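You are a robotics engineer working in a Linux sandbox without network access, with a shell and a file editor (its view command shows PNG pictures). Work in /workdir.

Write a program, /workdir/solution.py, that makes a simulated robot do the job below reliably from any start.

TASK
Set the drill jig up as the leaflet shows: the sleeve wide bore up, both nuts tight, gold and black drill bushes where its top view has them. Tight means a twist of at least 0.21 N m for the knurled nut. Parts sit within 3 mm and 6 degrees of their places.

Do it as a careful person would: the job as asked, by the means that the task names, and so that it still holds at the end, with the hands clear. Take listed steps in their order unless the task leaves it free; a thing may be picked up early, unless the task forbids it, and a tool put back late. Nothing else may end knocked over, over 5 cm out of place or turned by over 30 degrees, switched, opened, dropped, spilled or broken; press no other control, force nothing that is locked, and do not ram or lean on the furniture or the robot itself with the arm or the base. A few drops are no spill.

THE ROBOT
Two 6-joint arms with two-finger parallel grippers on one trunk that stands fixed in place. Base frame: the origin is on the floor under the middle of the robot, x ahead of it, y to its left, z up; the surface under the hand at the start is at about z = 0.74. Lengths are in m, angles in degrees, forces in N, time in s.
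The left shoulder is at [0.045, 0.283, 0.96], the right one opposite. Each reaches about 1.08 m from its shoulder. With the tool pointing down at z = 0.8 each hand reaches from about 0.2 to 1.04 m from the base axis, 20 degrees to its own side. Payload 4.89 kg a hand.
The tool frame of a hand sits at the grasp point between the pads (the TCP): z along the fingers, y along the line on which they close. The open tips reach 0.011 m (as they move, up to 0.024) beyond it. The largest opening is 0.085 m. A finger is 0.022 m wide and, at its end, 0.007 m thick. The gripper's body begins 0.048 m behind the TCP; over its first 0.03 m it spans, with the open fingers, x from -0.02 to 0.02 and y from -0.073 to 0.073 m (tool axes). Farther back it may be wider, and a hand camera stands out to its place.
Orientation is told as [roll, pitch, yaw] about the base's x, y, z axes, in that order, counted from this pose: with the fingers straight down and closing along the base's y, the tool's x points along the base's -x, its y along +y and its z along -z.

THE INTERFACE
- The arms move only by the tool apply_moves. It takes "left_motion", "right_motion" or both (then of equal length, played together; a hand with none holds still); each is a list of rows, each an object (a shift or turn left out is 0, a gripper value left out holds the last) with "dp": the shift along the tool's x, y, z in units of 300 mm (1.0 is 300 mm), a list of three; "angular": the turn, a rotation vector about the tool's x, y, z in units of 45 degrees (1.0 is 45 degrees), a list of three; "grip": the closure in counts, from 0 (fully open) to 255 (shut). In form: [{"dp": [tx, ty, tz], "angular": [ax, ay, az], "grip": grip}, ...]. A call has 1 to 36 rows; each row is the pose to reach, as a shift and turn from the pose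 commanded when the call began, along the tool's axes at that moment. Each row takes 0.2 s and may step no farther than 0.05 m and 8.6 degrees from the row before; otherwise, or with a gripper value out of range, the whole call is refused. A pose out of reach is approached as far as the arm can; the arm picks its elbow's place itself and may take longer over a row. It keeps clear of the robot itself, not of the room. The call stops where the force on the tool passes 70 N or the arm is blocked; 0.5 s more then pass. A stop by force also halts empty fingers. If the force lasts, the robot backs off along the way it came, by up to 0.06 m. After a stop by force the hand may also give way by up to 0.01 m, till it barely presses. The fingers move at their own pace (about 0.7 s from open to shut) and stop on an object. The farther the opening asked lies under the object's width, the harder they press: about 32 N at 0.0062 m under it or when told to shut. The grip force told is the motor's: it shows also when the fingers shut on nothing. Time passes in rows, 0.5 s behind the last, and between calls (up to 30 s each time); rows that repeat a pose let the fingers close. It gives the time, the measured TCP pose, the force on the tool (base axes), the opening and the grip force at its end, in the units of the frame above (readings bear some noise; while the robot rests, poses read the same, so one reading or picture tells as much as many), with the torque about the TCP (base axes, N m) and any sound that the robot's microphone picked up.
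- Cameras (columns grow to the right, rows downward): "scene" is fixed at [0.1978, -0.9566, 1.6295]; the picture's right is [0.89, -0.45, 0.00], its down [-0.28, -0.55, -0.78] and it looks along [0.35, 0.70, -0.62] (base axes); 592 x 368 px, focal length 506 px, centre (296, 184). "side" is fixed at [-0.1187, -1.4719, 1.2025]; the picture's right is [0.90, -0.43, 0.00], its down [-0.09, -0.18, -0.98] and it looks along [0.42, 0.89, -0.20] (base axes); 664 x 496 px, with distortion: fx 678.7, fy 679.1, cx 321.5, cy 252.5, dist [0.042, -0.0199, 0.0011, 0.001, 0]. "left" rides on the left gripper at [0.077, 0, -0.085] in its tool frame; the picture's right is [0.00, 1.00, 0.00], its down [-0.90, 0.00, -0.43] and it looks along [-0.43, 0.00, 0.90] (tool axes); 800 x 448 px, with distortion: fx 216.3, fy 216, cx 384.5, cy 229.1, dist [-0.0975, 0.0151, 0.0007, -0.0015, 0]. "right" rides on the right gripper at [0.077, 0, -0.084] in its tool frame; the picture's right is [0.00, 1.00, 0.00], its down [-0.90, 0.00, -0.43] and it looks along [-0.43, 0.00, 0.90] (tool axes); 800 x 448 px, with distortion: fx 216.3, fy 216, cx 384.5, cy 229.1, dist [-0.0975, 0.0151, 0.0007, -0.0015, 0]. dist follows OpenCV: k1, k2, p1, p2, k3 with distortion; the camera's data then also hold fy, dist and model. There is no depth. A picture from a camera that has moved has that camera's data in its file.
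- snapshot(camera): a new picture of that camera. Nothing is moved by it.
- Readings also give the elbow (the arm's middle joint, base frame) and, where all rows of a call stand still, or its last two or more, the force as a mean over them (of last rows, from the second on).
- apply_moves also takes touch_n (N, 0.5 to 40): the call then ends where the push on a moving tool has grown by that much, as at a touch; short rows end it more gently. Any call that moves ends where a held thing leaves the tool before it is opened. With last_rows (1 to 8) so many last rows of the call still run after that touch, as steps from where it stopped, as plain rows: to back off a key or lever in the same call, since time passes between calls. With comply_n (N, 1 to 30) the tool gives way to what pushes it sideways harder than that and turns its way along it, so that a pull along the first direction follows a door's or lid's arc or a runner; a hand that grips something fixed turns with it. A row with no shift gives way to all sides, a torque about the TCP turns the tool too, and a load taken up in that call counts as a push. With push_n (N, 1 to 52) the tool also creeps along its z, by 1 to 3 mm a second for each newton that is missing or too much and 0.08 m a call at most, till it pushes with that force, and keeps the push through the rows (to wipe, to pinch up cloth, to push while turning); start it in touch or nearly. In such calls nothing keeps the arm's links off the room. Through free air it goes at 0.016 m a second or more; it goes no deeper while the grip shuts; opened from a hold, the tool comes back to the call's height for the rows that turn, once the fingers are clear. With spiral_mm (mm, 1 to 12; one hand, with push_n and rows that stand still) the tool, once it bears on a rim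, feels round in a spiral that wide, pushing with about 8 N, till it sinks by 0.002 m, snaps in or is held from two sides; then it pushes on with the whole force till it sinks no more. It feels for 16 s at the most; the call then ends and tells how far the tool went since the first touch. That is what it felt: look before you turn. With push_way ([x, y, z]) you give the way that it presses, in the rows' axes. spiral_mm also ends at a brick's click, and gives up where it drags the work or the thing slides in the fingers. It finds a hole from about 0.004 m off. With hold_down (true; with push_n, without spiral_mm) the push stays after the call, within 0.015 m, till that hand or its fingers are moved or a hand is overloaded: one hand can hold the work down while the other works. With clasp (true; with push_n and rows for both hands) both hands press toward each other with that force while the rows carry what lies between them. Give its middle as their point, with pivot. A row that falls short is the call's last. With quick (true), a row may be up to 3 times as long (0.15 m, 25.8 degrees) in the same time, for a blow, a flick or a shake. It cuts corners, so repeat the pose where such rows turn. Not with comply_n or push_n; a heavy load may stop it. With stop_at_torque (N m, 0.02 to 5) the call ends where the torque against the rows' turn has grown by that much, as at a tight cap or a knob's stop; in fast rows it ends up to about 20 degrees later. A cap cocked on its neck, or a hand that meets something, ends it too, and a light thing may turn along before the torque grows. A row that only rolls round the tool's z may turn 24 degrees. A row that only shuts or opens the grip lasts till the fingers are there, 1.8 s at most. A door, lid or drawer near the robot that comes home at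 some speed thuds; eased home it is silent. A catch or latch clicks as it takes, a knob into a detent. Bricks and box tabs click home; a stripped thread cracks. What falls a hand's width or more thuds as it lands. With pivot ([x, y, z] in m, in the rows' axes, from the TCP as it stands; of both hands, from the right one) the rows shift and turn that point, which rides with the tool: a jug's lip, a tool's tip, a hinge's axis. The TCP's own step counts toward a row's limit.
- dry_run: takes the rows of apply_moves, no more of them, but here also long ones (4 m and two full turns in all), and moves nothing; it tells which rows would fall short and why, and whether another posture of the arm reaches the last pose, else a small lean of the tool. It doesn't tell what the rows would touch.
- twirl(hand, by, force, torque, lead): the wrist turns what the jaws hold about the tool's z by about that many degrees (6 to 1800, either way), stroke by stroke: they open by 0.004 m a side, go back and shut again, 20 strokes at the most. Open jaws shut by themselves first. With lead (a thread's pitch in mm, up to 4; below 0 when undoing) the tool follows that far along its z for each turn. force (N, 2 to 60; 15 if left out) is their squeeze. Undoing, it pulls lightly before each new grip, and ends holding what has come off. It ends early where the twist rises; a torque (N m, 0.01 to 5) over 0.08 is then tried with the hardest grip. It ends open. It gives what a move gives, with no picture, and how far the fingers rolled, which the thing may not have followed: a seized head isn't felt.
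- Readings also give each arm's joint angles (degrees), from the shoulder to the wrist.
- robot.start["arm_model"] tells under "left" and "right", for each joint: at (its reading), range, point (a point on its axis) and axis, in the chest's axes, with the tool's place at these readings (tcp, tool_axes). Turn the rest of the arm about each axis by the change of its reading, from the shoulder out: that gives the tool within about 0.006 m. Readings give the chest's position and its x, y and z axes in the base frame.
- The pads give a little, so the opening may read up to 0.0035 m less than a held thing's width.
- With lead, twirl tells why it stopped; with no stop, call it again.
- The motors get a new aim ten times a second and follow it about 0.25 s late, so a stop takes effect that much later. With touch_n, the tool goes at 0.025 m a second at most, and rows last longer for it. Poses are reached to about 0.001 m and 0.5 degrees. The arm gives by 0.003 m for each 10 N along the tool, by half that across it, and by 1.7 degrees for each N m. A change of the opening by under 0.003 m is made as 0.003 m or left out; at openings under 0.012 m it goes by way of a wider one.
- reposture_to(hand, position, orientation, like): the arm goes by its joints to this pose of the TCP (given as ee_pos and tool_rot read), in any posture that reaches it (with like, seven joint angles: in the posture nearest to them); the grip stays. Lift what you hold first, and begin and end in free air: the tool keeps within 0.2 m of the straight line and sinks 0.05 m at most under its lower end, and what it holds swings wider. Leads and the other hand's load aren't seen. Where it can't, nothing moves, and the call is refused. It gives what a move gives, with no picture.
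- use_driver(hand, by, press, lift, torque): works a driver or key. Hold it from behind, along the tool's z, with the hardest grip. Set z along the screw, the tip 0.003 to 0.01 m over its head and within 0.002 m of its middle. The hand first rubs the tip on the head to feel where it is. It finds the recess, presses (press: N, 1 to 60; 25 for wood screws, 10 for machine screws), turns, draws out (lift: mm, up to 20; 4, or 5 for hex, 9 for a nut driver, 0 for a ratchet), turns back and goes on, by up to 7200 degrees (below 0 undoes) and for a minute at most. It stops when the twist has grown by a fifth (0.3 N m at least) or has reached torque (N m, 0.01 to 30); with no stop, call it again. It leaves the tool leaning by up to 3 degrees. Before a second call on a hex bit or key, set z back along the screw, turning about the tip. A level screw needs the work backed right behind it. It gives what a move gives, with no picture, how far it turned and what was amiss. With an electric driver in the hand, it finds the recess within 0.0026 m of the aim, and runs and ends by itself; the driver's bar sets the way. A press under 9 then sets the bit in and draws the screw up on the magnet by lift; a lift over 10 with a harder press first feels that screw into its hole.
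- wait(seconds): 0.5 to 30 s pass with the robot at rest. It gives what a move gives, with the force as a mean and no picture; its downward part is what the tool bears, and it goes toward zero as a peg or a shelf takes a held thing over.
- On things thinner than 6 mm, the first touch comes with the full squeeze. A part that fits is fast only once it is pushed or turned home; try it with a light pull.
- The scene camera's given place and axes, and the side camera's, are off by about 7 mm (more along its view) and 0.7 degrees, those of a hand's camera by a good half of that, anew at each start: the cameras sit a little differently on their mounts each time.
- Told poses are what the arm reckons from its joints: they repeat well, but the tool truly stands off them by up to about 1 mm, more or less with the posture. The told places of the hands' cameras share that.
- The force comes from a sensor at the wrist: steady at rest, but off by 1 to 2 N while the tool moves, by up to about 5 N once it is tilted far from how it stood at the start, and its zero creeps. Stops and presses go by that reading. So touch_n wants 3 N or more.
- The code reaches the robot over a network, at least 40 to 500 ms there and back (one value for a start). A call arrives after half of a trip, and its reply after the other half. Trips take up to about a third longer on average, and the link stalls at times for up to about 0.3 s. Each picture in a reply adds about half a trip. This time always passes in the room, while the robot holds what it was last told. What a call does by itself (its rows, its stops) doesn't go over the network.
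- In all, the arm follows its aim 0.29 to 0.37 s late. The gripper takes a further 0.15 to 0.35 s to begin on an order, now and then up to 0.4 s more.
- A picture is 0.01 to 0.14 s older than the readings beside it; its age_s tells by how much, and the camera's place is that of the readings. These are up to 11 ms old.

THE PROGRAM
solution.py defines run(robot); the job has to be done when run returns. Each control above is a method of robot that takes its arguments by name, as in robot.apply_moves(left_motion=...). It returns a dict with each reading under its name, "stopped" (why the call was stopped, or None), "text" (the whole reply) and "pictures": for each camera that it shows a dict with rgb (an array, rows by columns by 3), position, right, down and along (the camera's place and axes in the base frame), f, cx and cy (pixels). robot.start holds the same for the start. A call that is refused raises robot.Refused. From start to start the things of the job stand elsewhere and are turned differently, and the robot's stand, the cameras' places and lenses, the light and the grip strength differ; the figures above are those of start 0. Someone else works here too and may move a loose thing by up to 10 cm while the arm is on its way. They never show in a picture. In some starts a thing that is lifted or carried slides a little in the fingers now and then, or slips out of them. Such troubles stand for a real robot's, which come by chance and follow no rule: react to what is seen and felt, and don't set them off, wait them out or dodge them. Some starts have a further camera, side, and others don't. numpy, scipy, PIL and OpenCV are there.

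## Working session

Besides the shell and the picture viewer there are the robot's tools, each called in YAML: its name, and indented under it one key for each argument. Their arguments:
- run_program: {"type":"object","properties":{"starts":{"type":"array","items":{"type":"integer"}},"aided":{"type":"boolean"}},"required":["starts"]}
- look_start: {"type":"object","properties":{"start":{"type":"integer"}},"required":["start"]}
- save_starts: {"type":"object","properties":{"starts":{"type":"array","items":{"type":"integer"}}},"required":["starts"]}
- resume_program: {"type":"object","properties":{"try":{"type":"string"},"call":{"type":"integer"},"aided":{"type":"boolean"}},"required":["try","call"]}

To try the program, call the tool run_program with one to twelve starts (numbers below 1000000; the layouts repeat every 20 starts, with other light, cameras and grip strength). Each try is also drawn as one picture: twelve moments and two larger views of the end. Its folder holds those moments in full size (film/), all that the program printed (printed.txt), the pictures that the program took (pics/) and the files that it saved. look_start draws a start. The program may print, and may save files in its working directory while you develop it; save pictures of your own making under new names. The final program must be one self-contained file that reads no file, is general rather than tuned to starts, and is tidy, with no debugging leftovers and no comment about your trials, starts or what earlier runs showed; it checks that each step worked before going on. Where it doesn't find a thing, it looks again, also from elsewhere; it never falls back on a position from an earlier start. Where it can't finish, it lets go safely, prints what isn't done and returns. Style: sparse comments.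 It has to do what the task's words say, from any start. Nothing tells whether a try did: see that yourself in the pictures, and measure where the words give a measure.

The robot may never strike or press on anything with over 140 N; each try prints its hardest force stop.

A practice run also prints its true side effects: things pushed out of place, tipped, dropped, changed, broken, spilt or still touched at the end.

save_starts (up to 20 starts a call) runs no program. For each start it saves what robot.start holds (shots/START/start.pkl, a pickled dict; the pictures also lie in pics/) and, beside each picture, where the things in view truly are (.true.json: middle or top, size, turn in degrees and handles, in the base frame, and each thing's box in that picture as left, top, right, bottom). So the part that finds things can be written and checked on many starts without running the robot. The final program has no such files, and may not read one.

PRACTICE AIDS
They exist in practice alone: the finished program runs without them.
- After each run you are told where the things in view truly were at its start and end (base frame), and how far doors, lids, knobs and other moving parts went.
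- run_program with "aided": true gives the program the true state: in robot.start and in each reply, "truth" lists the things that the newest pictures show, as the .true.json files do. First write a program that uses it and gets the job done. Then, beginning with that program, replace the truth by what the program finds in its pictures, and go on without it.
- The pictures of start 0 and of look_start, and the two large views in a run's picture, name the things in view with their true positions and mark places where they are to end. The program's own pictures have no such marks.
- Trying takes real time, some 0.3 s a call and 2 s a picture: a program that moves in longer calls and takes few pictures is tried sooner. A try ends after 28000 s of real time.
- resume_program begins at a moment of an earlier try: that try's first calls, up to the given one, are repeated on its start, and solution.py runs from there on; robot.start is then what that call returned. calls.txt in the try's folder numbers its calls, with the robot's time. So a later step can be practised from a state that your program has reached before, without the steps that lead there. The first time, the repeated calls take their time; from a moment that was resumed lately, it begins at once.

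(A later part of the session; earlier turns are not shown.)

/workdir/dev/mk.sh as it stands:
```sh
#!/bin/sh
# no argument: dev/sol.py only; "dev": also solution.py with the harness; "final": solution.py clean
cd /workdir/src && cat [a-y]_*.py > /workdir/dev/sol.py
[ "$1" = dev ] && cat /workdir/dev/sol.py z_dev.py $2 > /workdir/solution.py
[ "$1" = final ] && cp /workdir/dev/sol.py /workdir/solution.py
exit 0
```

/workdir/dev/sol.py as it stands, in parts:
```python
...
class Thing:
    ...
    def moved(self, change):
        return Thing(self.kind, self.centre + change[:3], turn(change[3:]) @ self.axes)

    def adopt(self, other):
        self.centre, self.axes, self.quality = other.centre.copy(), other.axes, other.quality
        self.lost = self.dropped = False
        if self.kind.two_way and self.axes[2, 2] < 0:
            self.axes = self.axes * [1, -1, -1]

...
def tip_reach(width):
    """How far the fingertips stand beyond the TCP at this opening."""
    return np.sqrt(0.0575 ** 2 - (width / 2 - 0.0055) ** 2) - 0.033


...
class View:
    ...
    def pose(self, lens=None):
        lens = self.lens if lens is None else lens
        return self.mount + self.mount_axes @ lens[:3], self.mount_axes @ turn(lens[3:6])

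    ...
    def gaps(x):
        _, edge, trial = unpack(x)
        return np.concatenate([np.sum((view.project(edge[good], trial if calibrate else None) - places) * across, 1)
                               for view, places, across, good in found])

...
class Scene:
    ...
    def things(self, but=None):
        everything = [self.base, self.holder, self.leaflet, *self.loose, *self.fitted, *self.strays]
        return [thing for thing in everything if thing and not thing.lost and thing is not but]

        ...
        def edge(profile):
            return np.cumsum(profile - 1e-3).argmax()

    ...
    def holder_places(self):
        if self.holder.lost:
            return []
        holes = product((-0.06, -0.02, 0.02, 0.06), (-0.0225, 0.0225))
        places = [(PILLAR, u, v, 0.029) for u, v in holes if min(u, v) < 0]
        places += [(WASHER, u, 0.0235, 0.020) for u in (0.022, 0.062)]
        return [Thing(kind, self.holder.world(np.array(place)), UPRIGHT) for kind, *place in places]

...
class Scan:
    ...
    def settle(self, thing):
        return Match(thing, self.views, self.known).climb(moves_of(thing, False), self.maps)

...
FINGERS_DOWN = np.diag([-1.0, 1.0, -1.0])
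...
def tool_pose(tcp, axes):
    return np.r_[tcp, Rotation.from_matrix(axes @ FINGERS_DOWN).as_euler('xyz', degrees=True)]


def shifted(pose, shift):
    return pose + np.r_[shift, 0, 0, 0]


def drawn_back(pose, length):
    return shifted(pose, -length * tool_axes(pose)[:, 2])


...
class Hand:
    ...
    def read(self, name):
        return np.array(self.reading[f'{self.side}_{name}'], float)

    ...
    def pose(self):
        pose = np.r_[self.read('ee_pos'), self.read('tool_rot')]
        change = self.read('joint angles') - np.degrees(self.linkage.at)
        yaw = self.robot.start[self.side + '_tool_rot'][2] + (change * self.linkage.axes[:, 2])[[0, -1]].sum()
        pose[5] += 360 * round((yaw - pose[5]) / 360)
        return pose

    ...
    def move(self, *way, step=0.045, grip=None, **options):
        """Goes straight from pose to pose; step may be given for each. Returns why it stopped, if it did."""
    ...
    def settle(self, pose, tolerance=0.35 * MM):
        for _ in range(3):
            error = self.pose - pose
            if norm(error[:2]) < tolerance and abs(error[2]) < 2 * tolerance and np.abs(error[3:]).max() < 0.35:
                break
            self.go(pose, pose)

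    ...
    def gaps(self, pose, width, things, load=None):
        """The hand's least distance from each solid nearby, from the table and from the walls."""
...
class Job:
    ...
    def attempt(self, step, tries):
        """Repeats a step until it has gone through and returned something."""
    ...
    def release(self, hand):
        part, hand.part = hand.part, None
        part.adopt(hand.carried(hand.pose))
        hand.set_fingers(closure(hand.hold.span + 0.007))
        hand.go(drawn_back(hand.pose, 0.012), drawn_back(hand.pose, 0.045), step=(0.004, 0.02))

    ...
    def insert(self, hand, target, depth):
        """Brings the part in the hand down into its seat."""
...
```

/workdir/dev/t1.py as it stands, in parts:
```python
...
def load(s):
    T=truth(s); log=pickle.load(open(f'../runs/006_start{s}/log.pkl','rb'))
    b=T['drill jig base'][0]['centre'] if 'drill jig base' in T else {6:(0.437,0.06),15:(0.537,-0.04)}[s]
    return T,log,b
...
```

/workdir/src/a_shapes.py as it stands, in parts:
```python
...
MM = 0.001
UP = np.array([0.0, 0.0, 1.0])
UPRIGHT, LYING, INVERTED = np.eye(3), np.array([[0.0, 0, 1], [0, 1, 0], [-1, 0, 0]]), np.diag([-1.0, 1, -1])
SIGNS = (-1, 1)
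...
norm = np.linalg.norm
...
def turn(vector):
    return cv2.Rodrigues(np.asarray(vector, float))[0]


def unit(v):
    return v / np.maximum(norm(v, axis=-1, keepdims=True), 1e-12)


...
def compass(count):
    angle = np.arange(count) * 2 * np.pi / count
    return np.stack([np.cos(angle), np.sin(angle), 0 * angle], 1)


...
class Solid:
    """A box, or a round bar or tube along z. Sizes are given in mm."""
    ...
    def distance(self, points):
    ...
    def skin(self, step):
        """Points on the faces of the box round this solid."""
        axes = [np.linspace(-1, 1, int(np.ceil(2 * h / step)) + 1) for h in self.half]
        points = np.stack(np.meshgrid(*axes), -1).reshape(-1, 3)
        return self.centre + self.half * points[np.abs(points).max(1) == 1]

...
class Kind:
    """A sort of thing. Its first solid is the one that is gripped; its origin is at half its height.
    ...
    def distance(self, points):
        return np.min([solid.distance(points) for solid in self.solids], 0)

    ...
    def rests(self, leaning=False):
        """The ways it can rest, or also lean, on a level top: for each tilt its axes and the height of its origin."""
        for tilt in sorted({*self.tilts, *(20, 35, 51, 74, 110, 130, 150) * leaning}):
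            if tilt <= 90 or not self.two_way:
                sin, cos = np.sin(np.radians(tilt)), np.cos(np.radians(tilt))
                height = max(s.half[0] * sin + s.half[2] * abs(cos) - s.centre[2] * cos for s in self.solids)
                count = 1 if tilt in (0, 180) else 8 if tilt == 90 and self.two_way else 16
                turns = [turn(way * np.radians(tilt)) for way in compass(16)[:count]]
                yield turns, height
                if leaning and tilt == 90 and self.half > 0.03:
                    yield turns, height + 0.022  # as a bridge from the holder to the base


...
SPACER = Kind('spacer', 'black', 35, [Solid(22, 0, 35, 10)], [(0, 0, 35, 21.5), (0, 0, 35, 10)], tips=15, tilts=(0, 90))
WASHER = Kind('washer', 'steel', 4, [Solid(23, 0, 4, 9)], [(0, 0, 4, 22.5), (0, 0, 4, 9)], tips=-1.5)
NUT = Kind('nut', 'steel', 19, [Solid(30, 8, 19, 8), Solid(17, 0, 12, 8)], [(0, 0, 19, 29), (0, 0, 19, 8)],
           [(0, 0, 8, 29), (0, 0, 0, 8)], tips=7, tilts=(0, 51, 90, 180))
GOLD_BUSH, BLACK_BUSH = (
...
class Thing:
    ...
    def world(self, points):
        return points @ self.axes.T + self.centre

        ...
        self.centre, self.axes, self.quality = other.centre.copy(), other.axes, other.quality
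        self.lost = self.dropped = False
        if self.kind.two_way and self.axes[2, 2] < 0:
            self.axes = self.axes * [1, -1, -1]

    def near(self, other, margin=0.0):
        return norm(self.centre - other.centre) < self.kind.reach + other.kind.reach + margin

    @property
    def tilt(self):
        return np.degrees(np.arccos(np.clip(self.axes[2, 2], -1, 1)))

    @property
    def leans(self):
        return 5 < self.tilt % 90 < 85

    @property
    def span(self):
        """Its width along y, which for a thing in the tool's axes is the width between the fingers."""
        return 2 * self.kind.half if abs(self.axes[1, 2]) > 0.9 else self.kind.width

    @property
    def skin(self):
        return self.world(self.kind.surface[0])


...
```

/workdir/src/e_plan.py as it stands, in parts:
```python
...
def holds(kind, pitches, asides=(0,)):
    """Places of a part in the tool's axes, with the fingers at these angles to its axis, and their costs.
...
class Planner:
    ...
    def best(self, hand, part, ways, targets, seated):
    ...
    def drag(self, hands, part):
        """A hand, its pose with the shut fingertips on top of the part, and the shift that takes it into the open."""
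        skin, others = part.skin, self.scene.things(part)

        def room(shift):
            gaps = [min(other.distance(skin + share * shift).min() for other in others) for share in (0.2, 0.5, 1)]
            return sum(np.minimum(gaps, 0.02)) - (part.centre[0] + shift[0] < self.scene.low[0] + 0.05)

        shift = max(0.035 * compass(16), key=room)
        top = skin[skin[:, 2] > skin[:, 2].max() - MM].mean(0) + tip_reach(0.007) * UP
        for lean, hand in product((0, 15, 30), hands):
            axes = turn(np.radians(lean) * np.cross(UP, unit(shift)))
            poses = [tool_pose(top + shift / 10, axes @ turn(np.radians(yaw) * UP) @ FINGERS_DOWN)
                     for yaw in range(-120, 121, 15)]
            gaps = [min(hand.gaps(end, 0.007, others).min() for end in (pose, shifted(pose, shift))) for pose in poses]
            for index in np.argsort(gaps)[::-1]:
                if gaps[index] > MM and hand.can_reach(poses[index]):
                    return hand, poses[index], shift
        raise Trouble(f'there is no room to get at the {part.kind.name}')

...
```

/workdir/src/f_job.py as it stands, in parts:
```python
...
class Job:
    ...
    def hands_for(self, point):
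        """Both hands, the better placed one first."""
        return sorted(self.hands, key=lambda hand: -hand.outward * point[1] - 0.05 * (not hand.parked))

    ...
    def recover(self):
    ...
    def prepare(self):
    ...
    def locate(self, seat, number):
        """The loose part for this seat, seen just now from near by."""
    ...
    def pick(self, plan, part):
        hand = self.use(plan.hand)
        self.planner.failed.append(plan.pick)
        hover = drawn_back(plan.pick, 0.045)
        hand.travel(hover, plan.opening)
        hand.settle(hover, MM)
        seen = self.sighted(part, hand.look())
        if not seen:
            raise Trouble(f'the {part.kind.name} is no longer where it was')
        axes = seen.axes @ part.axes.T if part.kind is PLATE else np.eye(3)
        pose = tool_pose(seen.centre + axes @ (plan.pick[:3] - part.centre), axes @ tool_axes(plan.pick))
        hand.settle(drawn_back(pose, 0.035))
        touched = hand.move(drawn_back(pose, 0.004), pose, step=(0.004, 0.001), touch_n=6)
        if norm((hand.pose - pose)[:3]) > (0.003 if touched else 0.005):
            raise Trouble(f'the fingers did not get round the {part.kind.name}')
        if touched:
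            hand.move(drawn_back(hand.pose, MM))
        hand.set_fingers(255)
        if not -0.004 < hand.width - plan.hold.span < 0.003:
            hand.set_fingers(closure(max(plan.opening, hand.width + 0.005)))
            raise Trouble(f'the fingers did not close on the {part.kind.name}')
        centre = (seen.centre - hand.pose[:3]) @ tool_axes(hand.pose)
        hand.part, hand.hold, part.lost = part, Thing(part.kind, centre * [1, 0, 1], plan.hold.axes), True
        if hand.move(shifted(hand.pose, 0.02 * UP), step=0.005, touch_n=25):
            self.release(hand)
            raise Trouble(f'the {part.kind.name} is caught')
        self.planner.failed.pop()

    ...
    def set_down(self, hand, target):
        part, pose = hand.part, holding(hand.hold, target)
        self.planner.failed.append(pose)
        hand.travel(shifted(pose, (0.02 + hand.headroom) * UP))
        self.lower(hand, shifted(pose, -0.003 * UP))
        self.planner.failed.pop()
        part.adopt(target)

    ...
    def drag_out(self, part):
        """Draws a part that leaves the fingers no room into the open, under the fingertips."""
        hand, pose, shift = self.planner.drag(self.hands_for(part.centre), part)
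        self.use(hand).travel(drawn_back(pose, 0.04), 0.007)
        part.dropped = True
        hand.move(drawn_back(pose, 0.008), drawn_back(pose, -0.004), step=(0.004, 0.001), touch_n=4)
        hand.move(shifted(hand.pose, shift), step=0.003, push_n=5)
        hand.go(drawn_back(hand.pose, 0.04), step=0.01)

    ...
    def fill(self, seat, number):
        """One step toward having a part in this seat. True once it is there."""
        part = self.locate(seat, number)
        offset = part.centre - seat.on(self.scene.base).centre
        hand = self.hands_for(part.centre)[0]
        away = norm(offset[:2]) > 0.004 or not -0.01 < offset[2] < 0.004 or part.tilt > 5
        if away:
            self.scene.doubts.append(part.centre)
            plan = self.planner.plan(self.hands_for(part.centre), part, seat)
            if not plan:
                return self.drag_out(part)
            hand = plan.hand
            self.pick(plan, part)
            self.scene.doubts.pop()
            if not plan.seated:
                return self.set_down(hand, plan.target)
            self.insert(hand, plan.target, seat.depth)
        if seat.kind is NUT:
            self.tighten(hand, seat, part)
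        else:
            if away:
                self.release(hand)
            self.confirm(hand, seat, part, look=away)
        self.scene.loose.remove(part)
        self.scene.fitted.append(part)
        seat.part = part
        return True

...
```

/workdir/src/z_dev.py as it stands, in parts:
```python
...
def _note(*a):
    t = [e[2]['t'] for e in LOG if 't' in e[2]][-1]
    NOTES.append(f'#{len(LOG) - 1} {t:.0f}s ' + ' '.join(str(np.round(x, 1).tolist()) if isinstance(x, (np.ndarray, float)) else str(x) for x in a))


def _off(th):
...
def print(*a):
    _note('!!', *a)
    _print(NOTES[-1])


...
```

```bash
cd /workdir/dev && sed -n 120,165p ../src/z_dev.py; cat > t23.py <<'E'
import sys,json,glob,numpy as np,os
M=np.array([[0,1,0],[-0.9036,0,-0.4283],[-0.4283,0,0.9036]])
for run in sys.argv[1:]:
    o=[]
    for f in sorted(glob.glob(f'/workdir/runs/{run}/pics/*.json')):
        if '000_' in f or 'true' in f: continue
        j=json.load(open(f)); A=np.stack([j['right'],j['down'],j['along']],1)@M
        p=j['position']-A@[0.077,0,-0.0845]
        if 0.832<p[2]<0.842 and A[2,2]<-0.99: o.append(f"{os.path.basename(f)[:5]} {p[0]:.3f},{p[1]:.3f} z{(p[2]-0.045)*1e3:.1f}")
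    print(run,o)
E
python3 t23.py $(ls -d ../runs/01[678]_* ../runs/023_* | xargs -n1 basename)
```

```text
    n = len(LOG)
    try:
        return old(J, hand, target, depth)
    finally:
        pose = holding(hand.hold, target)
        _note(' insert', *[('spiral' if 'spiral_mm' in kw else 'touch' if r['stopped'] else 'down') + str(np.round((r[hand.side + '_ee_pos'] - pose[:3]) * 1e3, 1).tolist())
                           for name, kw, r in LOG[n:] if ('touch_n' in kw or 'push_n' in kw) and 'stopped' in r])


@_wrap(Job, 'undo')
@_wrap(Job, 'twist')
def _(old, J, hand, *a, **k):
    n = len(LOG)
    try:
        return old(J, hand, *a, **k)
    finally:
        _note(' twirl', *[(r.get('fingers rolled'), r[hand.side + '_ee_pos'][2], (r['stopped'] or '')[-40:]) for name, kw, r in LOG[n:] if name == 'twirl' and 'stopped' in r])


@_wrap(Job, 'pull_tight')
def _(old, J, hand):
    n = len(LOG)
    try:
        return old(J, hand)
    finally:
        _note(' pull', LOG[n + 1][2][hand.side + '_grasp_force'], *[round(100 * r[hand.side + '_torque'][2]) for name, kw, r in LOG[n:]])


_run, _print = run, print


def print(*a):
    _note('!!', *a)
    _print(NOTES[-1])


def run(robot):
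    try:
        _run(Spy(robot))
    except Exception:
        print(traceback.format_exc()[-900:])
    finally:
        _note('end')
        _print(NOTES[-1])
        open('notes.txt', 'w').write('\n'.join(NOTES) + '\n')
        pickle.dump(dict(log=LOG, ev=EV, views=VIEWS), open('log.pkl', 'wb'))
016_start200 ['096_l 0.637,-0.040 z789.1', '222_r 0.650,-0.312 z790.4', '245_r 0.646,-0.352 z790.7']
016_start208 ['116_l 0.637,-0.039 z788.8', '248_r 0.693,-0.333 z790.7', '268_r 0.694,-0.373 z790.7']
016_start209 ['096_l 0.686,0.110 z788.7', '223_r 0.778,-0.224 z790.9', '243_r 0.780,-0.264 z789.9']
016_start210 ['095_l 0.588,-0.038 z788.9', '228_r 0.706,-0.273 z791.4', '246_r 0.712,-0.312 z790.6']
016_start211 ['093_l 0.637,-0.039 z788.8', '218_r 0.696,-0.331 z790.6', '237_r 0.698,-0.370 z791.0']
017_start202 ['101_l 0.486,0.009 z791.1', '227_r 0.461,-0.272 z791.7', '250_r 0.439,-0.306 z791.4']
017_start204 ['093_l 0.687,-0.039 z789.5', '227_r 0.709,-0.313 z791.6', '247_r 0.711,-0.353 z791.3']
017_start215 ['098_l 0.537,-0.040 z788.1', '269_r 0.621,-0.361 z791.0', '288_r 0.624,-0.401 z790.9']
017_start217 ['096_l 0.686,0.011 z788.7', '224_r 0.695,-0.264 z790.2', '245_r 0.698,-0.304 z790.6']
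017_start218 ['088_l 0.686,0.109 z788.9', '221_r 0.733,-0.170 z790.1', '242_r 0.732,-0.209 z790.3']
018_start301 ['095_r 0.636,-0.039 z792.9', '223_r 0.700,-0.285 z789.4', '243_r 0.699,-0.325 z789.8']
018_start303 ['097_l 0.487,0.010 z788.9', '288_r 0.547,-0.302 z791.3', '308_r 0.541,-0.342 z790.4']
018_start305 ['088_l 0.637,0.012 z788.9', '218_r 0.731,-0.224 z790.6', '238_r 0.748,-0.261 z790.6']
018_start306 ['095_l 0.438,0.059 z788.9', '286_r 0.557,-0.172 z790.6', '306_r 0.567,-0.210 z790.9']
018_start307 ['097_l 0.687,-0.041 z789.6', '219_r 0.675,-0.350 z790.5', '240_r 0.662,-0.388 z791.1']
023_start412 ['092_r 0.638,-0.041 z790.5', '219_r 0.686,-0.378 z790.7', '240_r 0.688,-0.418 z791.4']
023_start413 ['108_l 0.688,0.110 z789.3', '235_r 0.723,-0.169 z790.8', '255_r 0.730,-0.209 z790.4']
023_start414 ['100_l 0.486,0.010 z788.7', '232_r 0.465,-0.285 z790.8', '252_r 0.475,-0.323 z790.8']
023_start416 ['093_r 0.585,0.108 z789.4', '218_r 0.642,-0.183 z793.2', '237_r 0.642,-0.223 z792.4']
023_start419 ['090_l 0.586,0.110 z793.0', '233_r 0.627,-0.223 z792.4', '252_r 0.631,-0.262 z793.4']
```

```bash
cd /workdir/dev && ls -t | head -40; cat sab.py; for r in 019_start306 020_start306 021_start6 022_start306; do echo == $r; ls ../runs/$r; tail -22 ../runs/$r/solution.py | cut -c1-170; done | head -150
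```

```text
t23.py
t22.py
probe.py
m.png
crop.py
final_v2.py
sol.py
old.py
t21.py
t20.py
t19.py
t18.py
t17.py
start306.py
chk.py
final_v1.py
unused.py
t16.py
t15.py
m1.png
sab.py
t14.py
t13.py
b.png
a.png
k1.py
p3.py
t12.py
t11.py
t10.py
t9.py
m2.png
t8.py
sol_dev_backup.py
sm.sh
t7.py
t6.py
t5.py
t4.py
t3.py


_done, _rng = {}, []


@_wrap(Hand, 'go')
def _(old, h, *way, **k):
    if not _rng:
        _rng.append(np.random.default_rng(int(abs(h.robot.start['right_ee_pos'][0]) * 1e4) + SEED))
    rng = _rng[0]
    if h.part and len(way) > 3 and id(h.part) not in _done:
        _done[id(h.part)] = 1
        if rng.random() < CHANCE.get(h.part.kind.name, 0.6):
            way = way[:rng.integers(1, len(way) - 1)]
            old(h, *way, **k)
            _note('SAB', h.part.kind.name, h.carried(h.pose).centre * 1e3)
            h.robot.apply_moves(**{h.side + '_motion': [{'grip': closure(h.part.kind.width + 0.004)}]})
            h.note(h.robot.apply_moves(**{h.side + '_motion': [{'grip': 255}]}))
            return
    return old(h, *way, **k)


@_wrap(Planner, 'plan')
def _(old, P, hands, part, seat):
    if _rng and (id(part), 0) not in _done and part.kind not in (PLATE,) and (part.tilt > 5 or part.kind not in (PILLAR, WASHER)):
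        _done[id(part), 0] = 1
        if _rng[0].random() < (0.3 if part.tilt > 5 else 0.08):
            return _note('!! FORCED DRAG', part.kind.name, _off(part))
    return old(P, hands, part, seat)


@_wrap(Job, 'feel_top')
def _(old, J, hand, seat):
    p = old(J, hand, seat)
    if seat.kind is NUT and 'jam' not in _done and _rng[0].random() < 0.4:
        _done['jam'] = 1
        _note('!! FAKE JAM')
        return 0.003
    return p


SEED, CHANCE = 3, {'plate': 0.5}
== 019_start306
calls.txt
film
film.png
log.pkl
notes.txt
pics
printed.txt
solution.py
    finally:
        _note(' pull', LOG[n + 1][2][hand.side + '_grasp_force'], *[round(100 * r[hand.side + '_torque'][2]) for name, kw, r in LOG[n:]])


_run, _print = run, print


def print(*a):
    _note('!!', *a)
    _print(NOTES[-1])


def run(robot):
    try:
        _run(Spy(robot))
    except Exception:
        print(traceback.format_exc()[-900:])
    finally:
        _note('end')
        _print(NOTES[-1])
        open('notes.txt', 'w').write('\n'.join(NOTES) + '\n')
        pickle.dump(dict(log=LOG, ev=EV, views=VIEWS), open('log.pkl', 'wb'))
== 020_start306
calls.txt
film
film.png
printed.txt
solution.py
    try:
        job.run()
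    except Unfinished as reason:
        left = [seat.kind.name for seat in job.seats if not seat.part]
        print(f'Not done, because {reason}. Still to fit: {", ".join(left)}.')
    finally:
        job.leave()

START = {'left_tool_rot': [0.0, 0.0, 0.0], 'right_tool_rot': [0.0, 0.0, -0.1], 'chest position': [-0.0001, -0.0001, 0.96], 'chest axes': [[1.0, 0.0, 0.0], [0.0, 1.0, 0.0]


def run(robot):
    import pickle
    print(robot.start['text'][:1100])
    class Rb:
        start = pickle.load(open('/workdir/runs/019_start306/log.pkl', 'rb'))['log'][0][2] if 0 else START
    h = Hand(Rb, 'left', Scene())
    h.robot, h.reading = robot, robot.start
    h.robot = type('R', (), {'start': START})
    for goal in ([0.28, 0.02, 0.77, 0, -50, 0], [0.28, 0.02, 0.77, 0, 50, 0], [0.5, 0.2, 0.8, 0, 0, 0]):
        r = robot.dry_run(left_motion=h.rows([np.array(goal, float)]))
        print(goal, {k: v for k, v in r.items() if k != 'pictures'})
== 021_start6
calls.txt
dry.pkl
film
film.png
pics
printed.txt
solution.py
    for h in job.hands:
        h.park()
    rng, out = np.random.default_rng(0), []
    for h in job.hands:
        h.refresh()
        n = 0
        while n < 450:
            goal = np.array([rng.uniform(0.23, 0.48), h.outward * rng.uniform(-0.25, 0.5), rng.uniform(0.76, 0.9), 0,
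                             rng.choice([0, 0, -20, 20, -40, 40, -50, 50]), rng.uniform(-165, 165)])
            if h.linkage.links(goal) is None:
                continue
            n += 1
            mid = np.r_[0.55, goal[1] * 0.5 + h.outward * 0.1, 0.95, 0, 0, 0]
            mid2 = np.r_[mid[:3], goal[3:]]
            poses = [mid, *np.linspace(mid, mid2, 4)[1:], *np.linspace(mid2, goal, 4)[1:]]
            try:
                r = robot.dry_run(**{h.side + '_motion': h.rows(poses)})
            except robot.Refused as e:
                r = {'text': 'REFUSED ' + str(e)}
            out.append((h.side, goal, r['text']))
    pickle.dump(out, open('dry.pkl', 'wb'))
    print(sum('every row' in o[2] for o in out), len(out))
== 022_start306
calls.txt
film
film.png
printed.txt
solution.py
def run(robot):
    print(robot.start['text'][:420])
```

```bash
cd /workdir && python3 - <<'E'
def sub(p,a,b):
    s=open(p).read(); assert s.count(a)==1,(p,a); open(p,'w').write(s.replace(a,b))
sub('src/a_shapes.py',"*(20, 35, 51, 74, 110, 130, 150) * leaning","*(20, 35, 51, 74, 90, 110, 130, 150) * leaning")
sub('src/a_shapes.py',"""WASHER = Kind('washer', 'steel', 4, [Solid(23, 0, 4, 9)], [(0, 0, 4, 22.5), (0, 0, 4, 9)], tips=-1.5)
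""","""WASHER = Kind('washer', 'steel', 4, [Solid(23, 0, 4, 9)], [(0, 0, 4, 22.5), (0, 0, 4, 9)],
              [(0, 0, 0, 22.5), (0, 0, 0, 9)], tips=-1.5)
""")
sub('src/a_shapes.py',"""    @property
    def span(self):""","""    @property
    def on_edge(self):
        return self.kind is WASHER and self.tilt > 60

    @property
    def span(self):""")
sub('src/f_job.py',"""        hand.settle(drawn_back(pose, 0.035))
        touched""","""        if part.kind is WASHER and part.tilt + norm(pose[3:5]) < 8:
            # Even if the fingertips then brush the top below: held any higher, it may turn over between them.
            pose[2] = seen.centre[2] + WASHER.tips + tip_reach(WASHER.width)
        hand.settle(drawn_back(pose, 0.035))
        touched""")
sub('src/f_job.py','''        """Draws a part that leaves the fingers no room into the open, under the fingertips."""''',
'''        """Draws a part that leaves the fingers no room into the open, or pushes over one that stands on its edge."""''')
sub('src/f_job.py',"""        hand.move(shifted(hand.pose, shift), step=0.003, push_n=5)
""","""        hand.move(shifted(hand.pose, shift), step=0.003, **{'touch_n' if part.on_edge else 'push_n': 5})
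""")
sub('src/f_job.py',"""            plan = self.planner.plan(self.hands_for(part.centre), part, seat)
""","""            plan = not part.on_edge and self.planner.plan(self.hands_for(part.centre), part, seat)
""")
sub('src/e_plan.py','''        """A hand, its pose with the shut fingertips on top of the part, and the shift that takes it into the open."""''',
'''        """A hand, its pose with the shut fingertips at the part's top, and the shift that takes it into the open."""''')
sub('src/e_plan.py',"""        shift = max(0.035 * compass(16), key=room)
        top = skin[skin[:, 2] > skin[:, 2].max() - MM].mean(0) + tip_reach(0.007) * UP
""","""        ways = np.outer(SIGNS, unit(part.axes[:, 2] * [1, 1, 0])) if part.on_edge else compass(16)
        shift = max(0.035 * ways, key=room)
        top = skin[skin[:, 2] > skin[:, 2].max() - MM].mean(0) + tip_reach(0.007) * UP
        if part.on_edge:
            top -= 0.75 * shift + 0.002 * UP
""")
E
cat > dev/wash.py <<'E'


def _practice(J):
    J.prepare()
    S, P = J.scene, J.planner
    J.seats = [s for s in J.seats if s.kind is WASHER]
    seat, rng = J.seats[0], np.random.default_rng(int(abs(J.robot.start['right_ee_pos'][0]) * 1e4))
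    ws = sorted([p for p in S.loose if p.kind is WASHER], key=lambda p: norm(p.centre - S.base.centre))
    S.loose.remove(ws[1]); S.fitted.append(ws[1])
    for k in range(14):
        try:
            part = J.locate(seat, 0)
            hands = J.hands_for(part.centre)
            _note('CASE', k, f'q{part.quality:.2f}', _off(part), part.centre * 1e3)
            if part.on_edge:
                J.drag_out(part)
                continue
            rib = min(S.holder_places()[-2:], key=lambda t: -norm(t.centre - ws[1].centre))
            hand = hands[0]
            if part.centre[2] > S.level + 0.028 and part.tilt < 5:
                if rng.random() < 0.4:
                    spots = [Thing(WASHER, S.holder.world(np.array([u, v, 0.0215])), S.holder.axes @ turn(a * UP) @ LYING)
                             for u, v in ((0.0, 0.02), (-0.005, 0.0), (0.04, 0.0)) for a in (0, np.pi / 2, np.pi, -np.pi / 2)]
                else:
                    spots = []
                    while len(spots) < 2:
                        p = np.r_[S.holder.centre[:2] + rng.uniform(-0.18, 0.18, 2), S.level + 0.0115]
                        t = Thing(WASHER, p, turn(rng.uniform(0, 6.3) * UP) @ LYING)
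                        if p[0] > S.low[0] + 0.1 and min(o.distance(p) for o in S.things(part)) > 0.04:
                            spots.append(t)
                ways = list(holds(WASHER, {-50, -45, -40, 40, 45, 50}))
                plan = P.best(hand, part, ways, spots, False) or P.best(hand, part, ways, list(P.spots(hand, WASHER, LYING, part.centre)), False)
                _note('STAND', bool(plan))
                J.pick(plan, part)
                J.set_down(hand, plan.target)
                part.centre = part.centre + np.r_[rng.uniform(-0.03, 0.03, 2), 0.03]
                part.axes = UPRIGHT
                part.dropped = part.lost = True
            else:
                plan = P.best(hand, part, list(holds(WASHER, [0])), [rib], False) or P.plan(hands, part, seat)
                if not plan:
                    J.drag_out(part)
                    continue
                J.pick(plan, part)
                _note('PICKED', hand.pose[2] * 1e3, hand.hold.centre * 1e3, hand.width * 1e3)
                J.set_down(hand, Thing(WASHER, rib.centre, plan.target.axes) if plan.seated else plan.target)
        except J.setbacks as t:
            print('trouble', t)
            J.recover()


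Job.run = _practice
E
dev/mk.sh dev ../dev/wash.py; python3 -c "import solution"
```

```text
(no output)
```

run_program:
  starts: [419,3,8]
  aided: true

```text
start 419: the program ran to its end; ended at 624 s after 274 calls; force stops 0; side effects: none; picture: runs/027_start419/film.png
truly, at the start (base frame, m): undrilled steel sleeve middle [0.372, 0.343, 0.757], turned -125.0 degrees; jig plate middle [0.552, 0.511, 0.747], turned -175.0 degrees; guide pillar middle [0.616, -0.141, 0.779], turned -84.0 degrees; spacer middle [0.567, 0.336, 0.757], turned -146.0 degrees; thick washer middle [0.626, -0.222, 0.77], turned -84.0 degrees; guide pillar middle [0.621, -0.18, 0.779], turned -84.0 degrees; spacer middle [0.646, 0.323, 0.757], turned -91.0 degrees; thick washer middle [0.631, -0.262, 0.77], turned -84.0 degrees; drill bush middle [0.538, -0.073, 0.753], turned 42.0 degrees; drill bush middle [0.676, 0.017, 0.753], turned 57.0 degrees; drill bush middle [0.486, 0.113, 0.753], turned 68.0 degrees; drill bush middle [0.417, -0.045, 0.753], turned 13.0 degrees; knurled nut middle [0.695, -0.222, 0.75], turned 152.0 degrees; knurled nut middle [0.447, 0.052, 0.75], turned -174.0 degrees; jig parts holder middle [0.601, -0.203, 0.754], turned -84.0 degrees; drill jig base middle [0.587, 0.11, 0.784], turned -90.0 degrees
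truly, at the end (base frame, m): undrilled steel sleeve middle [0.372, 0.343, 0.757], turned -125.0 degrees; jig plate middle [0.552, 0.511, 0.747], turned -175.0 degrees; guide pillar middle [0.616, -0.14, 0.779], turned -84.0 degrees; spacer middle [0.567, 0.336, 0.757], turned -146.0 degrees; thick washer middle [0.6, -0.197, 0.772], turned 95.0 degrees; guide pillar middle [0.621, -0.18, 0.779], turned -84.0 degrees; spacer middle [0.646, 0.323, 0.757], turned -91.0 degrees; thick washer middle [0.631, -0.262, 0.77], turned -83.0 degrees; drill bush middle [0.538, -0.073, 0.753], turned 42.0 degrees; drill bush middle [0.676, 0.017, 0.753], turned 57.0 degrees; drill bush middle [0.486, 0.113, 0.753], turned 68.0 degrees; drill bush middle [0.417, -0.045, 0.753], turned 13.0 degrees; knurled nut middle [0.695, -0.222, 0.75], turned 152.0 degrees; knurled nut middle [0.447, 0.052, 0.75], turned -174.0 degrees
#77 187s !! trouble there is no room to get at the washer
#274 623s end

start 3: the program ran to its end; ended at 356 s after 190 calls; force stops 0; side effects: none; picture: runs/027_start3/film.png
truly, at the start (base frame, m): undrilled steel sleeve middle [0.477, 0.191, 0.757], turned 163.0 degrees; jig plate middle [0.58, 0.365, 0.747], turned -56.0 degrees; guide pillar middle [0.554, -0.22, 0.779], turned -97.0 degrees; spacer middle [0.633, -0.048, 0.757], turned -31.0 degrees; thick washer middle [0.545, -0.301, 0.77], turned -97.0 degrees; guide pillar middle [0.549, -0.259, 0.779], turned -97.0 degrees; spacer middle [0.329, 0.235, 0.757], turned -150.0 degrees; thick washer middle [0.54, -0.341, 0.77], turned -97.0 degrees; drill bush middle [0.588, -0.033, 0.753], turned 86.0 degrees; drill bush middle [0.429, -0.196, 0.753], turned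 61.0 degrees; drill bush middle [0.403, -0.244, 0.753], turned 156.0 degrees; drill bush middle [0.452, -0.138, 0.753], turned -40.0 degrees; knurled nut middle [0.303, 0.085, 0.75], turned 100.0 degrees; knurled nut middle [0.414, -0.396, 0.75], turned -98.0 degrees; jig parts holder middle [0.524, -0.277, 0.754], turned -97.0 degrees; drill jig base middle [0.487, 0.01, 0.784], turned -90.0 degrees
truly, at the end (base frame, m): undrilled steel sleeve middle [0.477, 0.191, 0.757], turned 163.0 degrees; jig plate middle [0.58, 0.365, 0.747], turned -56.0 degrees; guide pillar middle [0.554, -0.22, 0.779], turned -97.0 degrees; spacer middle [0.633, -0.048, 0.757], turned -31.0 degrees; thick washer middle [0.526, -0.272, 0.771], turned -97.0 degrees; guide pillar middle [0.549, -0.259, 0.779], turned -97.0 degrees; spacer middle [0.329, 0.235, 0.757], turned -150.0 degrees; thick washer middle [0.541, -0.338, 0.77], turned -96.0 degrees; drill bush middle [0.588, -0.033, 0.753], turned 86.0 degrees; drill bush middle [0.429, -0.196, 0.753], turned 61.0 degrees; drill bush middle [0.403, -0.244, 0.753], turned 156.0 degrees; drill bush middle [0.452, -0.138, 0.753], turned -40.0 degrees; knurled nut middle [0.303, 0.085, 0.75], turned 100.0 degrees; knurled nut middle [0.414, -0.396, 0.75], turned -98.0 degrees
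#75 147s !! trouble there is no room to get at the washer
#84 163s !! trouble there is no room to get at the washer
#93 179s !! trouble there is no room to get at the washer
#102 195s !! trouble there is no room to get at the washer
#111 211s !! trouble there is no room to get at the washer
#120 227s !! trouble there is no room to get at the washer
#129 243s !! trouble there is no room to get at the washer
#138 259s !! trouble there is no room to get at the washer
#147 275s !! trouble there is no room to get at the washer
#156 291s !! trouble there is no room to get at the washer
#165 307s !! trouble there is no room to get at the washer
#174 323s !! trouble there is no room to get at the washer
#183 338s !! trouble there is no room to get at the washer
#190 356s end

start 8: the program ran to its end; ended at 481 s after 214 calls; force stops 0; side effects: none; picture: runs/027_start8/film.png
truly, at the start (base frame, m): undrilled steel sleeve middle [0.521, 0.071, 0.757], turned -108.0 degrees; jig plate middle [0.602, 0.366, 0.747], turned -99.0 degrees; guide pillar middle [0.692, -0.25, 0.779], turned -90.0 degrees; spacer middle [0.745, 0.041, 0.757], turned -51.0 degrees; thick washer middle [0.693, -0.332, 0.77], turned -90.0 degrees; guide pillar middle [0.692, -0.29, 0.779], turned -90.0 degrees; spacer middle [0.48, 0.374, 0.757], turned 1.0 degrees; thick washer middle [0.693, -0.372, 0.77], turned -90.0 degrees; drill bush middle [0.874, -0.36, 0.753], turned -16.0 degrees; drill bush middle [0.767, -0.039, 0.753], turned -69.0 degrees; drill bush middle [0.545, -0.178, 0.753], turned 64.0 degrees; drill bush middle [0.762, -0.132, 0.753], turned -94.0 degrees; knurled nut middle [0.456, -0.067, 0.75], turned -55.0 degrees; knurled nut middle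 [0.536, -0.336, 0.75], turned -154.0 degrees; jig parts holder middle [0.67, -0.31, 0.754], turned -90.0 degrees; drill jig base middle [0.637, -0.04, 0.784], turned -90.0 degrees
truly, at the end (base frame, m): undrilled steel sleeve middle [0.521, 0.071, 0.757], turned -108.0 degrees; jig plate middle [0.602, 0.366, 0.747], turned -99.0 degrees; guide pillar middle [0.692, -0.25, 0.779], turned -90.0 degrees; spacer middle [0.745, 0.041, 0.757], turned -51.0 degrees; thick washer middle [0.67, -0.304, 0.772], turned -90.0 degrees; guide pillar middle [0.692, -0.29, 0.779], turned -90.0 degrees; spacer middle [0.48, 0.374, 0.757], turned 1.0 degrees; thick washer middle [0.693, -0.373, 0.77], turned -89.0 degrees; drill bush middle [0.874, -0.36, 0.753], turned -16.0 degrees; drill bush middle [0.767, -0.039, 0.753], turned -69.0 degrees; drill bush middle [0.545, -0.178, 0.753], turned 64.0 degrees; drill bush middle [0.762, -0.132, 0.753], turned -94.0 degrees; knurled nut middle [0.456, -0.067, 0.75], turned -55.0 degrees; knurled nut middle [0.536, -0.336, 0.75], turned -154.0 degrees
#126 292s !! trouble there is no room to get at the washer
#135 310s !! trouble there is no room to get at the washer
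#144 329s !! trouble there is no room to get at the washer
#153 348s !! trouble there is no room to get at the washer
#162 366s !! trouble there is no room to get at the washer
#171 385s !! trouble there is no room to get at the washer
#180 404s !! trouble there is no room to get at the washer
#189 422s !! trouble there is no room to get at the washer
#198 441s !! trouble there is no room to get at the washer
#207 460s !! trouble there is no room to get at the washer
#214 481s end
```

```bash
cd /workdir && cp dev/final_v2.py solution.py; for r in runs/027_*; do echo == $r; grep -v "sighted" $r/notes.txt | cut -c1-190 | tail -n +8; done
```

```text
== runs/027_start3
#75 147s CASE 1 q0.59 err[-0.0, -0.7, 0.2] tilt90/90 [526.0, -272.7, 771.2]
#75 147s !! trouble there is no room to get at the washer
#84 163s update 3 3.3s 
#84 163s CASE 2 q0.47 err[0.2, -1.1, 0.2] tilt90/90 [526.2, -273.1, 771.2]
#84 163s !! trouble there is no room to get at the washer
#93 179s update 3 3.5s 
#93 179s CASE 3 q0.46 err[-0.2, -0.7, 0.2] tilt90/90 [525.8, -272.7, 771.2]
#93 179s !! trouble there is no room to get at the washer
#102 195s update 3 3.5s 
#102 195s CASE 4 q0.45 err[-0.2, -1.1, 0.2] tilt90/90 [525.8, -273.1, 771.2]
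#102 195s !! trouble there is no room to get at the washer
#111 211s update 3 3.3s 
#111 211s CASE 5 q0.43 err[0.3, -0.9, -0.4] tilt90/90 [526.3, -272.9, 770.6]
#111 211s !! trouble there is no room to get at the washer
#120 227s update 3 3.2s 
#120 227s CASE 6 q0.39 err[0.3, -0.9, -0.4] tilt90/90 [526.3, -272.9, 770.6]
#120 227s !! trouble there is no room to get at the washer
#129 243s update 3 3.4s 
#129 243s CASE 7 q0.44 err[-0.1, -0.9, -0.4] tilt90/90 [525.9, -272.9, 770.6]
#129 243s !! trouble there is no room to get at the washer
#138 259s update 3 3.1s 
#138 259s CASE 8 q0.44 err[0.3, -0.9, -0.4] tilt90/90 [526.3, -272.9, 770.6]
#138 259s !! trouble there is no room to get at the washer
#147 275s update 3 3.0s 
#147 275s CASE 9 q0.46 err[-0.1, -1.3, -0.4] tilt90/90 [525.9, -273.3, 770.6]
#147 275s !! trouble there is no room to get at the washer
#156 291s update 3 3.2s 
#156 291s CASE 10 q0.40 err[0.3, -1.3, -0.4] tilt90/90 [526.3, -273.3, 770.6]
#156 291s !! trouble there is no room to get at the washer
#165 307s update 3 3.3s 
#165 307s CASE 11 q0.41 err[-0.1, -1.3, -0.4] tilt90/90 [525.9, -273.3, 770.6]
#165 307s !! trouble there is no room to get at the washer
#174 323s update 3 3.0s 
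#174 323s CASE 12 q0.42 err[-0.1, -1.3, -0.4] tilt90/90 [525.9, -273.3, 770.6]
#174 323s !! trouble there is no room to get at the washer
#183 338s update 3 3.3s 
#183 338s CASE 13 q0.43 err[0.3, -0.9, -0.4] tilt90/90 [526.3, -272.9, 770.6]
#183 338s !! trouble there is no room to get at the washer
#190 356s end
== runs/027_start419
#77 187s CASE 1 q0.45 err[1.9, -0.5, -0.8] tilt74/90 [602.9, -200.5, 771.2]
#77 187s !! trouble there is no room to get at the washer
#86 206s update 3 3.1s 
#86 206s CASE 2 q0.52 err[-0.0, -0.6, -1.6] tilt90/90 [601.0, -200.6, 770.4]
#96 234s update 3 1.1s washer [0.586, -0.2, 0.762] t0 q0.97
#96 234s CASE 3 q0.97 err[-0.7, -0.2, -0.5] tilt0/180 [586.3, -200.2, 761.5]
#102 247s PICKED 802.2 [0.0, -0.0, 21.8] 23.0
#112 267s update 2 1.0s 
#112 267s CASE 4 q1.00 err[-0.8, -0.8, -0.5] tilt0/180 [626.2, -222.8, 769.5]
#112 267s STAND True
#133 308s update 3 2.6s washer [0.464, -0.102, 0.751] t90 q0.76
#133 308s CASE 5 q0.76 err[-0.5, -1.2, 0.0] tilt90/90 [464.5, -102.2, 751.0]
#143 336s update 3 4.1s washer [0.452, -0.099, 0.742] t0 q0.99
#143 336s CASE 6 q0.99 err[-0.8, -1.3, -0.5] tilt0/0 [452.2, -99.3, 741.5]
#150 354s PICKED 782.5 [0.4, -0.0, 22.2] 22.0
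#160 374s update 2 1.2s 
#160 374s CASE 7 q0.99 err[-0.6, -1.4, -0.5] tilt0/0 [626.4, -222.4, 769.5]
#160 374s STAND True
#182 417s update 3 2.4s washer [0.491, -0.36, 0.751] t90 q0.75
#182 417s CASE 8 q0.75 err[-0.5, -0.0, -1.0] tilt90/90 [491.5, -360.0, 751.0]
#192 445s update 3 0.5s washer [0.48, -0.354, 0.742] t0 q0.99
#192 445s CASE 9 q0.99 err[-0.3, -0.3, -0.5] tilt0/180 [479.7, -354.3, 741.5]
#200 460s PICKED 782.7 [-0.3, -0.0, 22.1] 23.0
#210 480s update 2 1.1s 
#210 480s CASE 10 q1.00 err[-0.6, -0.6, -0.5] tilt0/180 [625.4, -222.6, 769.5]
#210 480s STAND True
#231 522s update 3 2.6s washer [0.462, -0.254, 0.751] t90 q0.70
#231 522s CASE 11 q0.70 err[-0.4, -0.3, -1.0] tilt90/90 [461.6, -254.3, 751.0]
#241 549s update 3 0.6s washer [0.448, -0.254, 0.742] t0 q0.99
#241 549s CASE 12 q0.99 err[-0.7, -0.3, -0.5] tilt0/180 [448.3, -254.3, 741.5]
#247 563s PICKED 782.4 [0.6, -0.0, 22.2] 22.0
#257 583s update 2 1.1s 
#257 583s CASE 13 q1.00 err[-0.5, -0.6, -0.5] tilt0/180 [626.5, -222.6, 769.5]
#257 583s STAND True
#274 623s end
== runs/027_start8
#79 184s CASE 1 q0.57 err[-0.2, 0.6, -0.4] tilt90/90 [823.8, -427.4, 751.6]
#89 213s update 3 2.6s washer [0.818, -0.439, 0.742] t0 q0.96
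#89 213s CASE 2 q0.96 err[0.4, 0.4, 0.1] tilt0/180 [818.4, -438.6, 742.1]
#97 232s PICKED 783.2 [0.1, -0.0, 21.8] 23.0
#107 252s update 2 0.5s 
#107 252s CASE 3 q0.99 err[-0.5, 0.4, 0.1] tilt0/180 [693.5, -332.6, 770.1]
#107 252s STAND True
#126 292s update 3 2.8s washer [0.672, -0.304, 0.772] t74 q0.40
#126 292s CASE 4 q0.40 err[2.4, 0.1, -0.3] tilt74/90 [672.4, -303.9, 771.7]
#126 292s !! trouble there is no room to get at the washer
#135 310s update 3 2.9s 
#135 310s CASE 5 q0.41 err[2.3, 0.5, -0.9] tilt79/90 [672.3, -303.5, 771.1]
#135 310s !! trouble there is no room to get at the washer
#144 329s update 3 2.8s 
#144 329s CASE 6 q0.49 err[1.8, 0.6, -0.9] tilt79/90 [671.8, -303.4, 771.1]
#144 329s !! trouble there is no room to get at the washer
#153 348s update 3 2.9s 
#153 348s CASE 7 q0.47 err[0.7, 0.4, -1.0] tilt87/90 [670.7, -303.6, 771.0]
#153 348s !! trouble there is no room to get at the washer
#162 366s update 3 2.8s 
#162 366s CASE 8 q0.47 err[0.7, 0.4, -1.0] tilt87/90 [670.7, -303.6, 771.0]
#162 366s !! trouble there is no room to get at the washer
#171 385s update 3 3.0s 
#171 385s CASE 9 q0.40 err[0.7, 0.4, -1.0] tilt87/90 [670.7, -303.6, 771.0]
#171 385s !! trouble there is no room to get at the washer
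#180 404s update 3 3.2s 
#180 404s CASE 10 q0.46 err[0.7, 0.4, -1.0] tilt87/90 [670.7, -303.6, 771.0]
#180 404s !! trouble there is no room to get at the washer
#189 422s update 3 2.9s 
#189 422s CASE 11 q0.46 err[0.7, -0.0, -1.0] tilt87/90 [670.7, -304.0, 771.0]
#189 422s !! trouble there is no room to get at the washer
#198 441s update 3 3.2s 
#198 441s CASE 12 q0.50 err[0.7, 0.4, -1.0] tilt87/90 [670.7, -303.6, 771.0]
#198 441s !! trouble there is no room to get at the washer
#207 460s update 3 3.2s 
#207 460s CASE 13 q0.42 err[0.7, -0.0, -1.0] tilt87/90 [670.7, -304.0, 771.0]
#207 460s !! trouble there is no room to get at the washer
#214 481s end
```

```bash
cd /workdir && python3 - <<'E'
def sub(p,a,b):
    s=open(p).read(); assert s.count(a)==1,(p,a); open(p,'w').write(s.replace(a,b))
s=open('src/e_plan.py').read()
a=s.index("        ways = np.outer(SIGNS, unit(part.axes"); b=s.index("            gaps = [min(hand.gaps(end, 0.007")
s=s[:a]+"""        ways = np.outer(SIGNS, unit(part.axes[:, 2] * [1, 1, 0])) if part.on_edge else compass(16)
        shifts = sorted(0.035 * ways, key=room, reverse=True)[:3]
        top = skin[skin[:, 2] > skin[:, 2].max() - MM].mean(0) + tip_reach(0.007) * UP
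        for shift, lean, hand in product(shifts, (0, 15, 30), hands):
            start = top - 0.65 * shift - 0.002 * UP if part.on_edge else top + shift / 10
            axes = turn(np.radians(lean) * np.cross(UP, unit(shift)))
            poses = [tool_pose(start, axes @ turn(np.radians(yaw) * UP) @ FINGERS_DOWN) for yaw in range(-120, 121, 15)]
"""+s[b:]
open('src/e_plan.py','w').write(s)
sub('dev/wash.py',"""    J.seats = [s for s in J.seats if s.kind is WASHER]
""","""    for s in J.seats[1:3]:
        J.attempt(partial(J.fill, s), 5)
    J.seats = [s for s in J.seats if s.kind is WASHER]
""")
sub('dev/wash.py',"""    S.loose.remove(ws[1]); S.fitted.append(ws[1])
""","""    hand = J.hands_for(ws[1].centre)[0]
    plan = P.best(hand, ws[1], list(holds(WASHER, [0])), [Thing(WASHER, S.base.world(np.array([-0.052, 0, 0.014])), UPRIGHT)], False)
    J.pick(plan, ws[1])
    J.insert(hand, plan.target.moved(np.r_[0, 0, 0.045, 0, 0, 0]), 0.02)
    J.release(hand)
    ws[1].adopt(plan.target)
    S.loose.remove(ws[1]); S.fitted.append(ws[1])
""")
sub('dev/wash.py',"rng.random() < 0.4","rng.random() < 0.8")
sub('dev/wash.py',"""                    spots = [Thing(WASHER, S.holder.world(np.array([u, v, 0.0215])), S.holder.axes @ turn(a * UP) @ LYING)
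                             for u, v in ((0.0, 0.02), (-0.005, 0.0), (0.04, 0.0)) for a in (0, np.pi / 2, np.pi, -np.pi / 2)]
""","""                    u, v = ((0.042, 0.0235), (0.044, 0.025), (0.04, 0.02), (0.0, 0.02), (0.04, 0.0))[rng.integers(5)]
                    b = rng.uniform(-0.3, 0.3) + np.pi / 2 * (rng.random() < 0.25)
                    spots = [Thing(WASHER, S.holder.world(np.array([u, v, 0.0215])), S.holder.axes @ turn((a + b) * UP) @ LYING) for a in (0, np.pi)]
""")
sub('dev/wash.py',"rib = min(S.holder_places()[-2:], key=lambda t: -norm(t.centre - ws[1].centre))","rib = S.holder_places()[-1 - rng.integers(2)]")
E
sed -n '/def drag/,/def put_aside/p' src/e_plan.py; dev/mk.sh dev ../dev/wash.py; python3 -c "import solution"
```

```text
    def drag(self, hands, part):
        """A hand, its pose with the shut fingertips at the part's top, and the shift that takes it into the open."""
        skin, others = part.skin, self.scene.things(part)

        def room(shift):
            gaps = [min(other.distance(skin + share * shift).min() for other in others) for share in (0.2, 0.5, 1)]
            return sum(np.minimum(gaps, 0.02)) - (part.centre[0] + shift[0] < self.scene.low[0] + 0.05)

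        ways = np.outer(SIGNS, unit(part.axes[:, 2] * [1, 1, 0])) if part.on_edge else compass(16)
        shifts = sorted(0.035 * ways, key=room, reverse=True)[:3]
        top = skin[skin[:, 2] > skin[:, 2].max() - MM].mean(0) + tip_reach(0.007) * UP
        for shift, lean, hand in product(shifts, (0, 15, 30), hands):
            start = top - 0.65 * shift - 0.002 * UP if part.on_edge else top + shift / 10
            axes = turn(np.radians(lean) * np.cross(UP, unit(shift)))
            poses = [tool_pose(start, axes @ turn(np.radians(yaw) * UP) @ FINGERS_DOWN) for yaw in range(-120, 121, 15)]
            gaps = [min(hand.gaps(end, 0.007, others).min() for end in (pose, shifted(pose, shift))) for pose in poses]
            for index in np.argsort(gaps)[::-1]:
                if gaps[index] > MM and hand.can_reach(poses[index]):
                    return hand, poses[index], shift
        raise Trouble(f'there is no room to get at the {part.kind.name}')

    def put_aside(self, hand):
```

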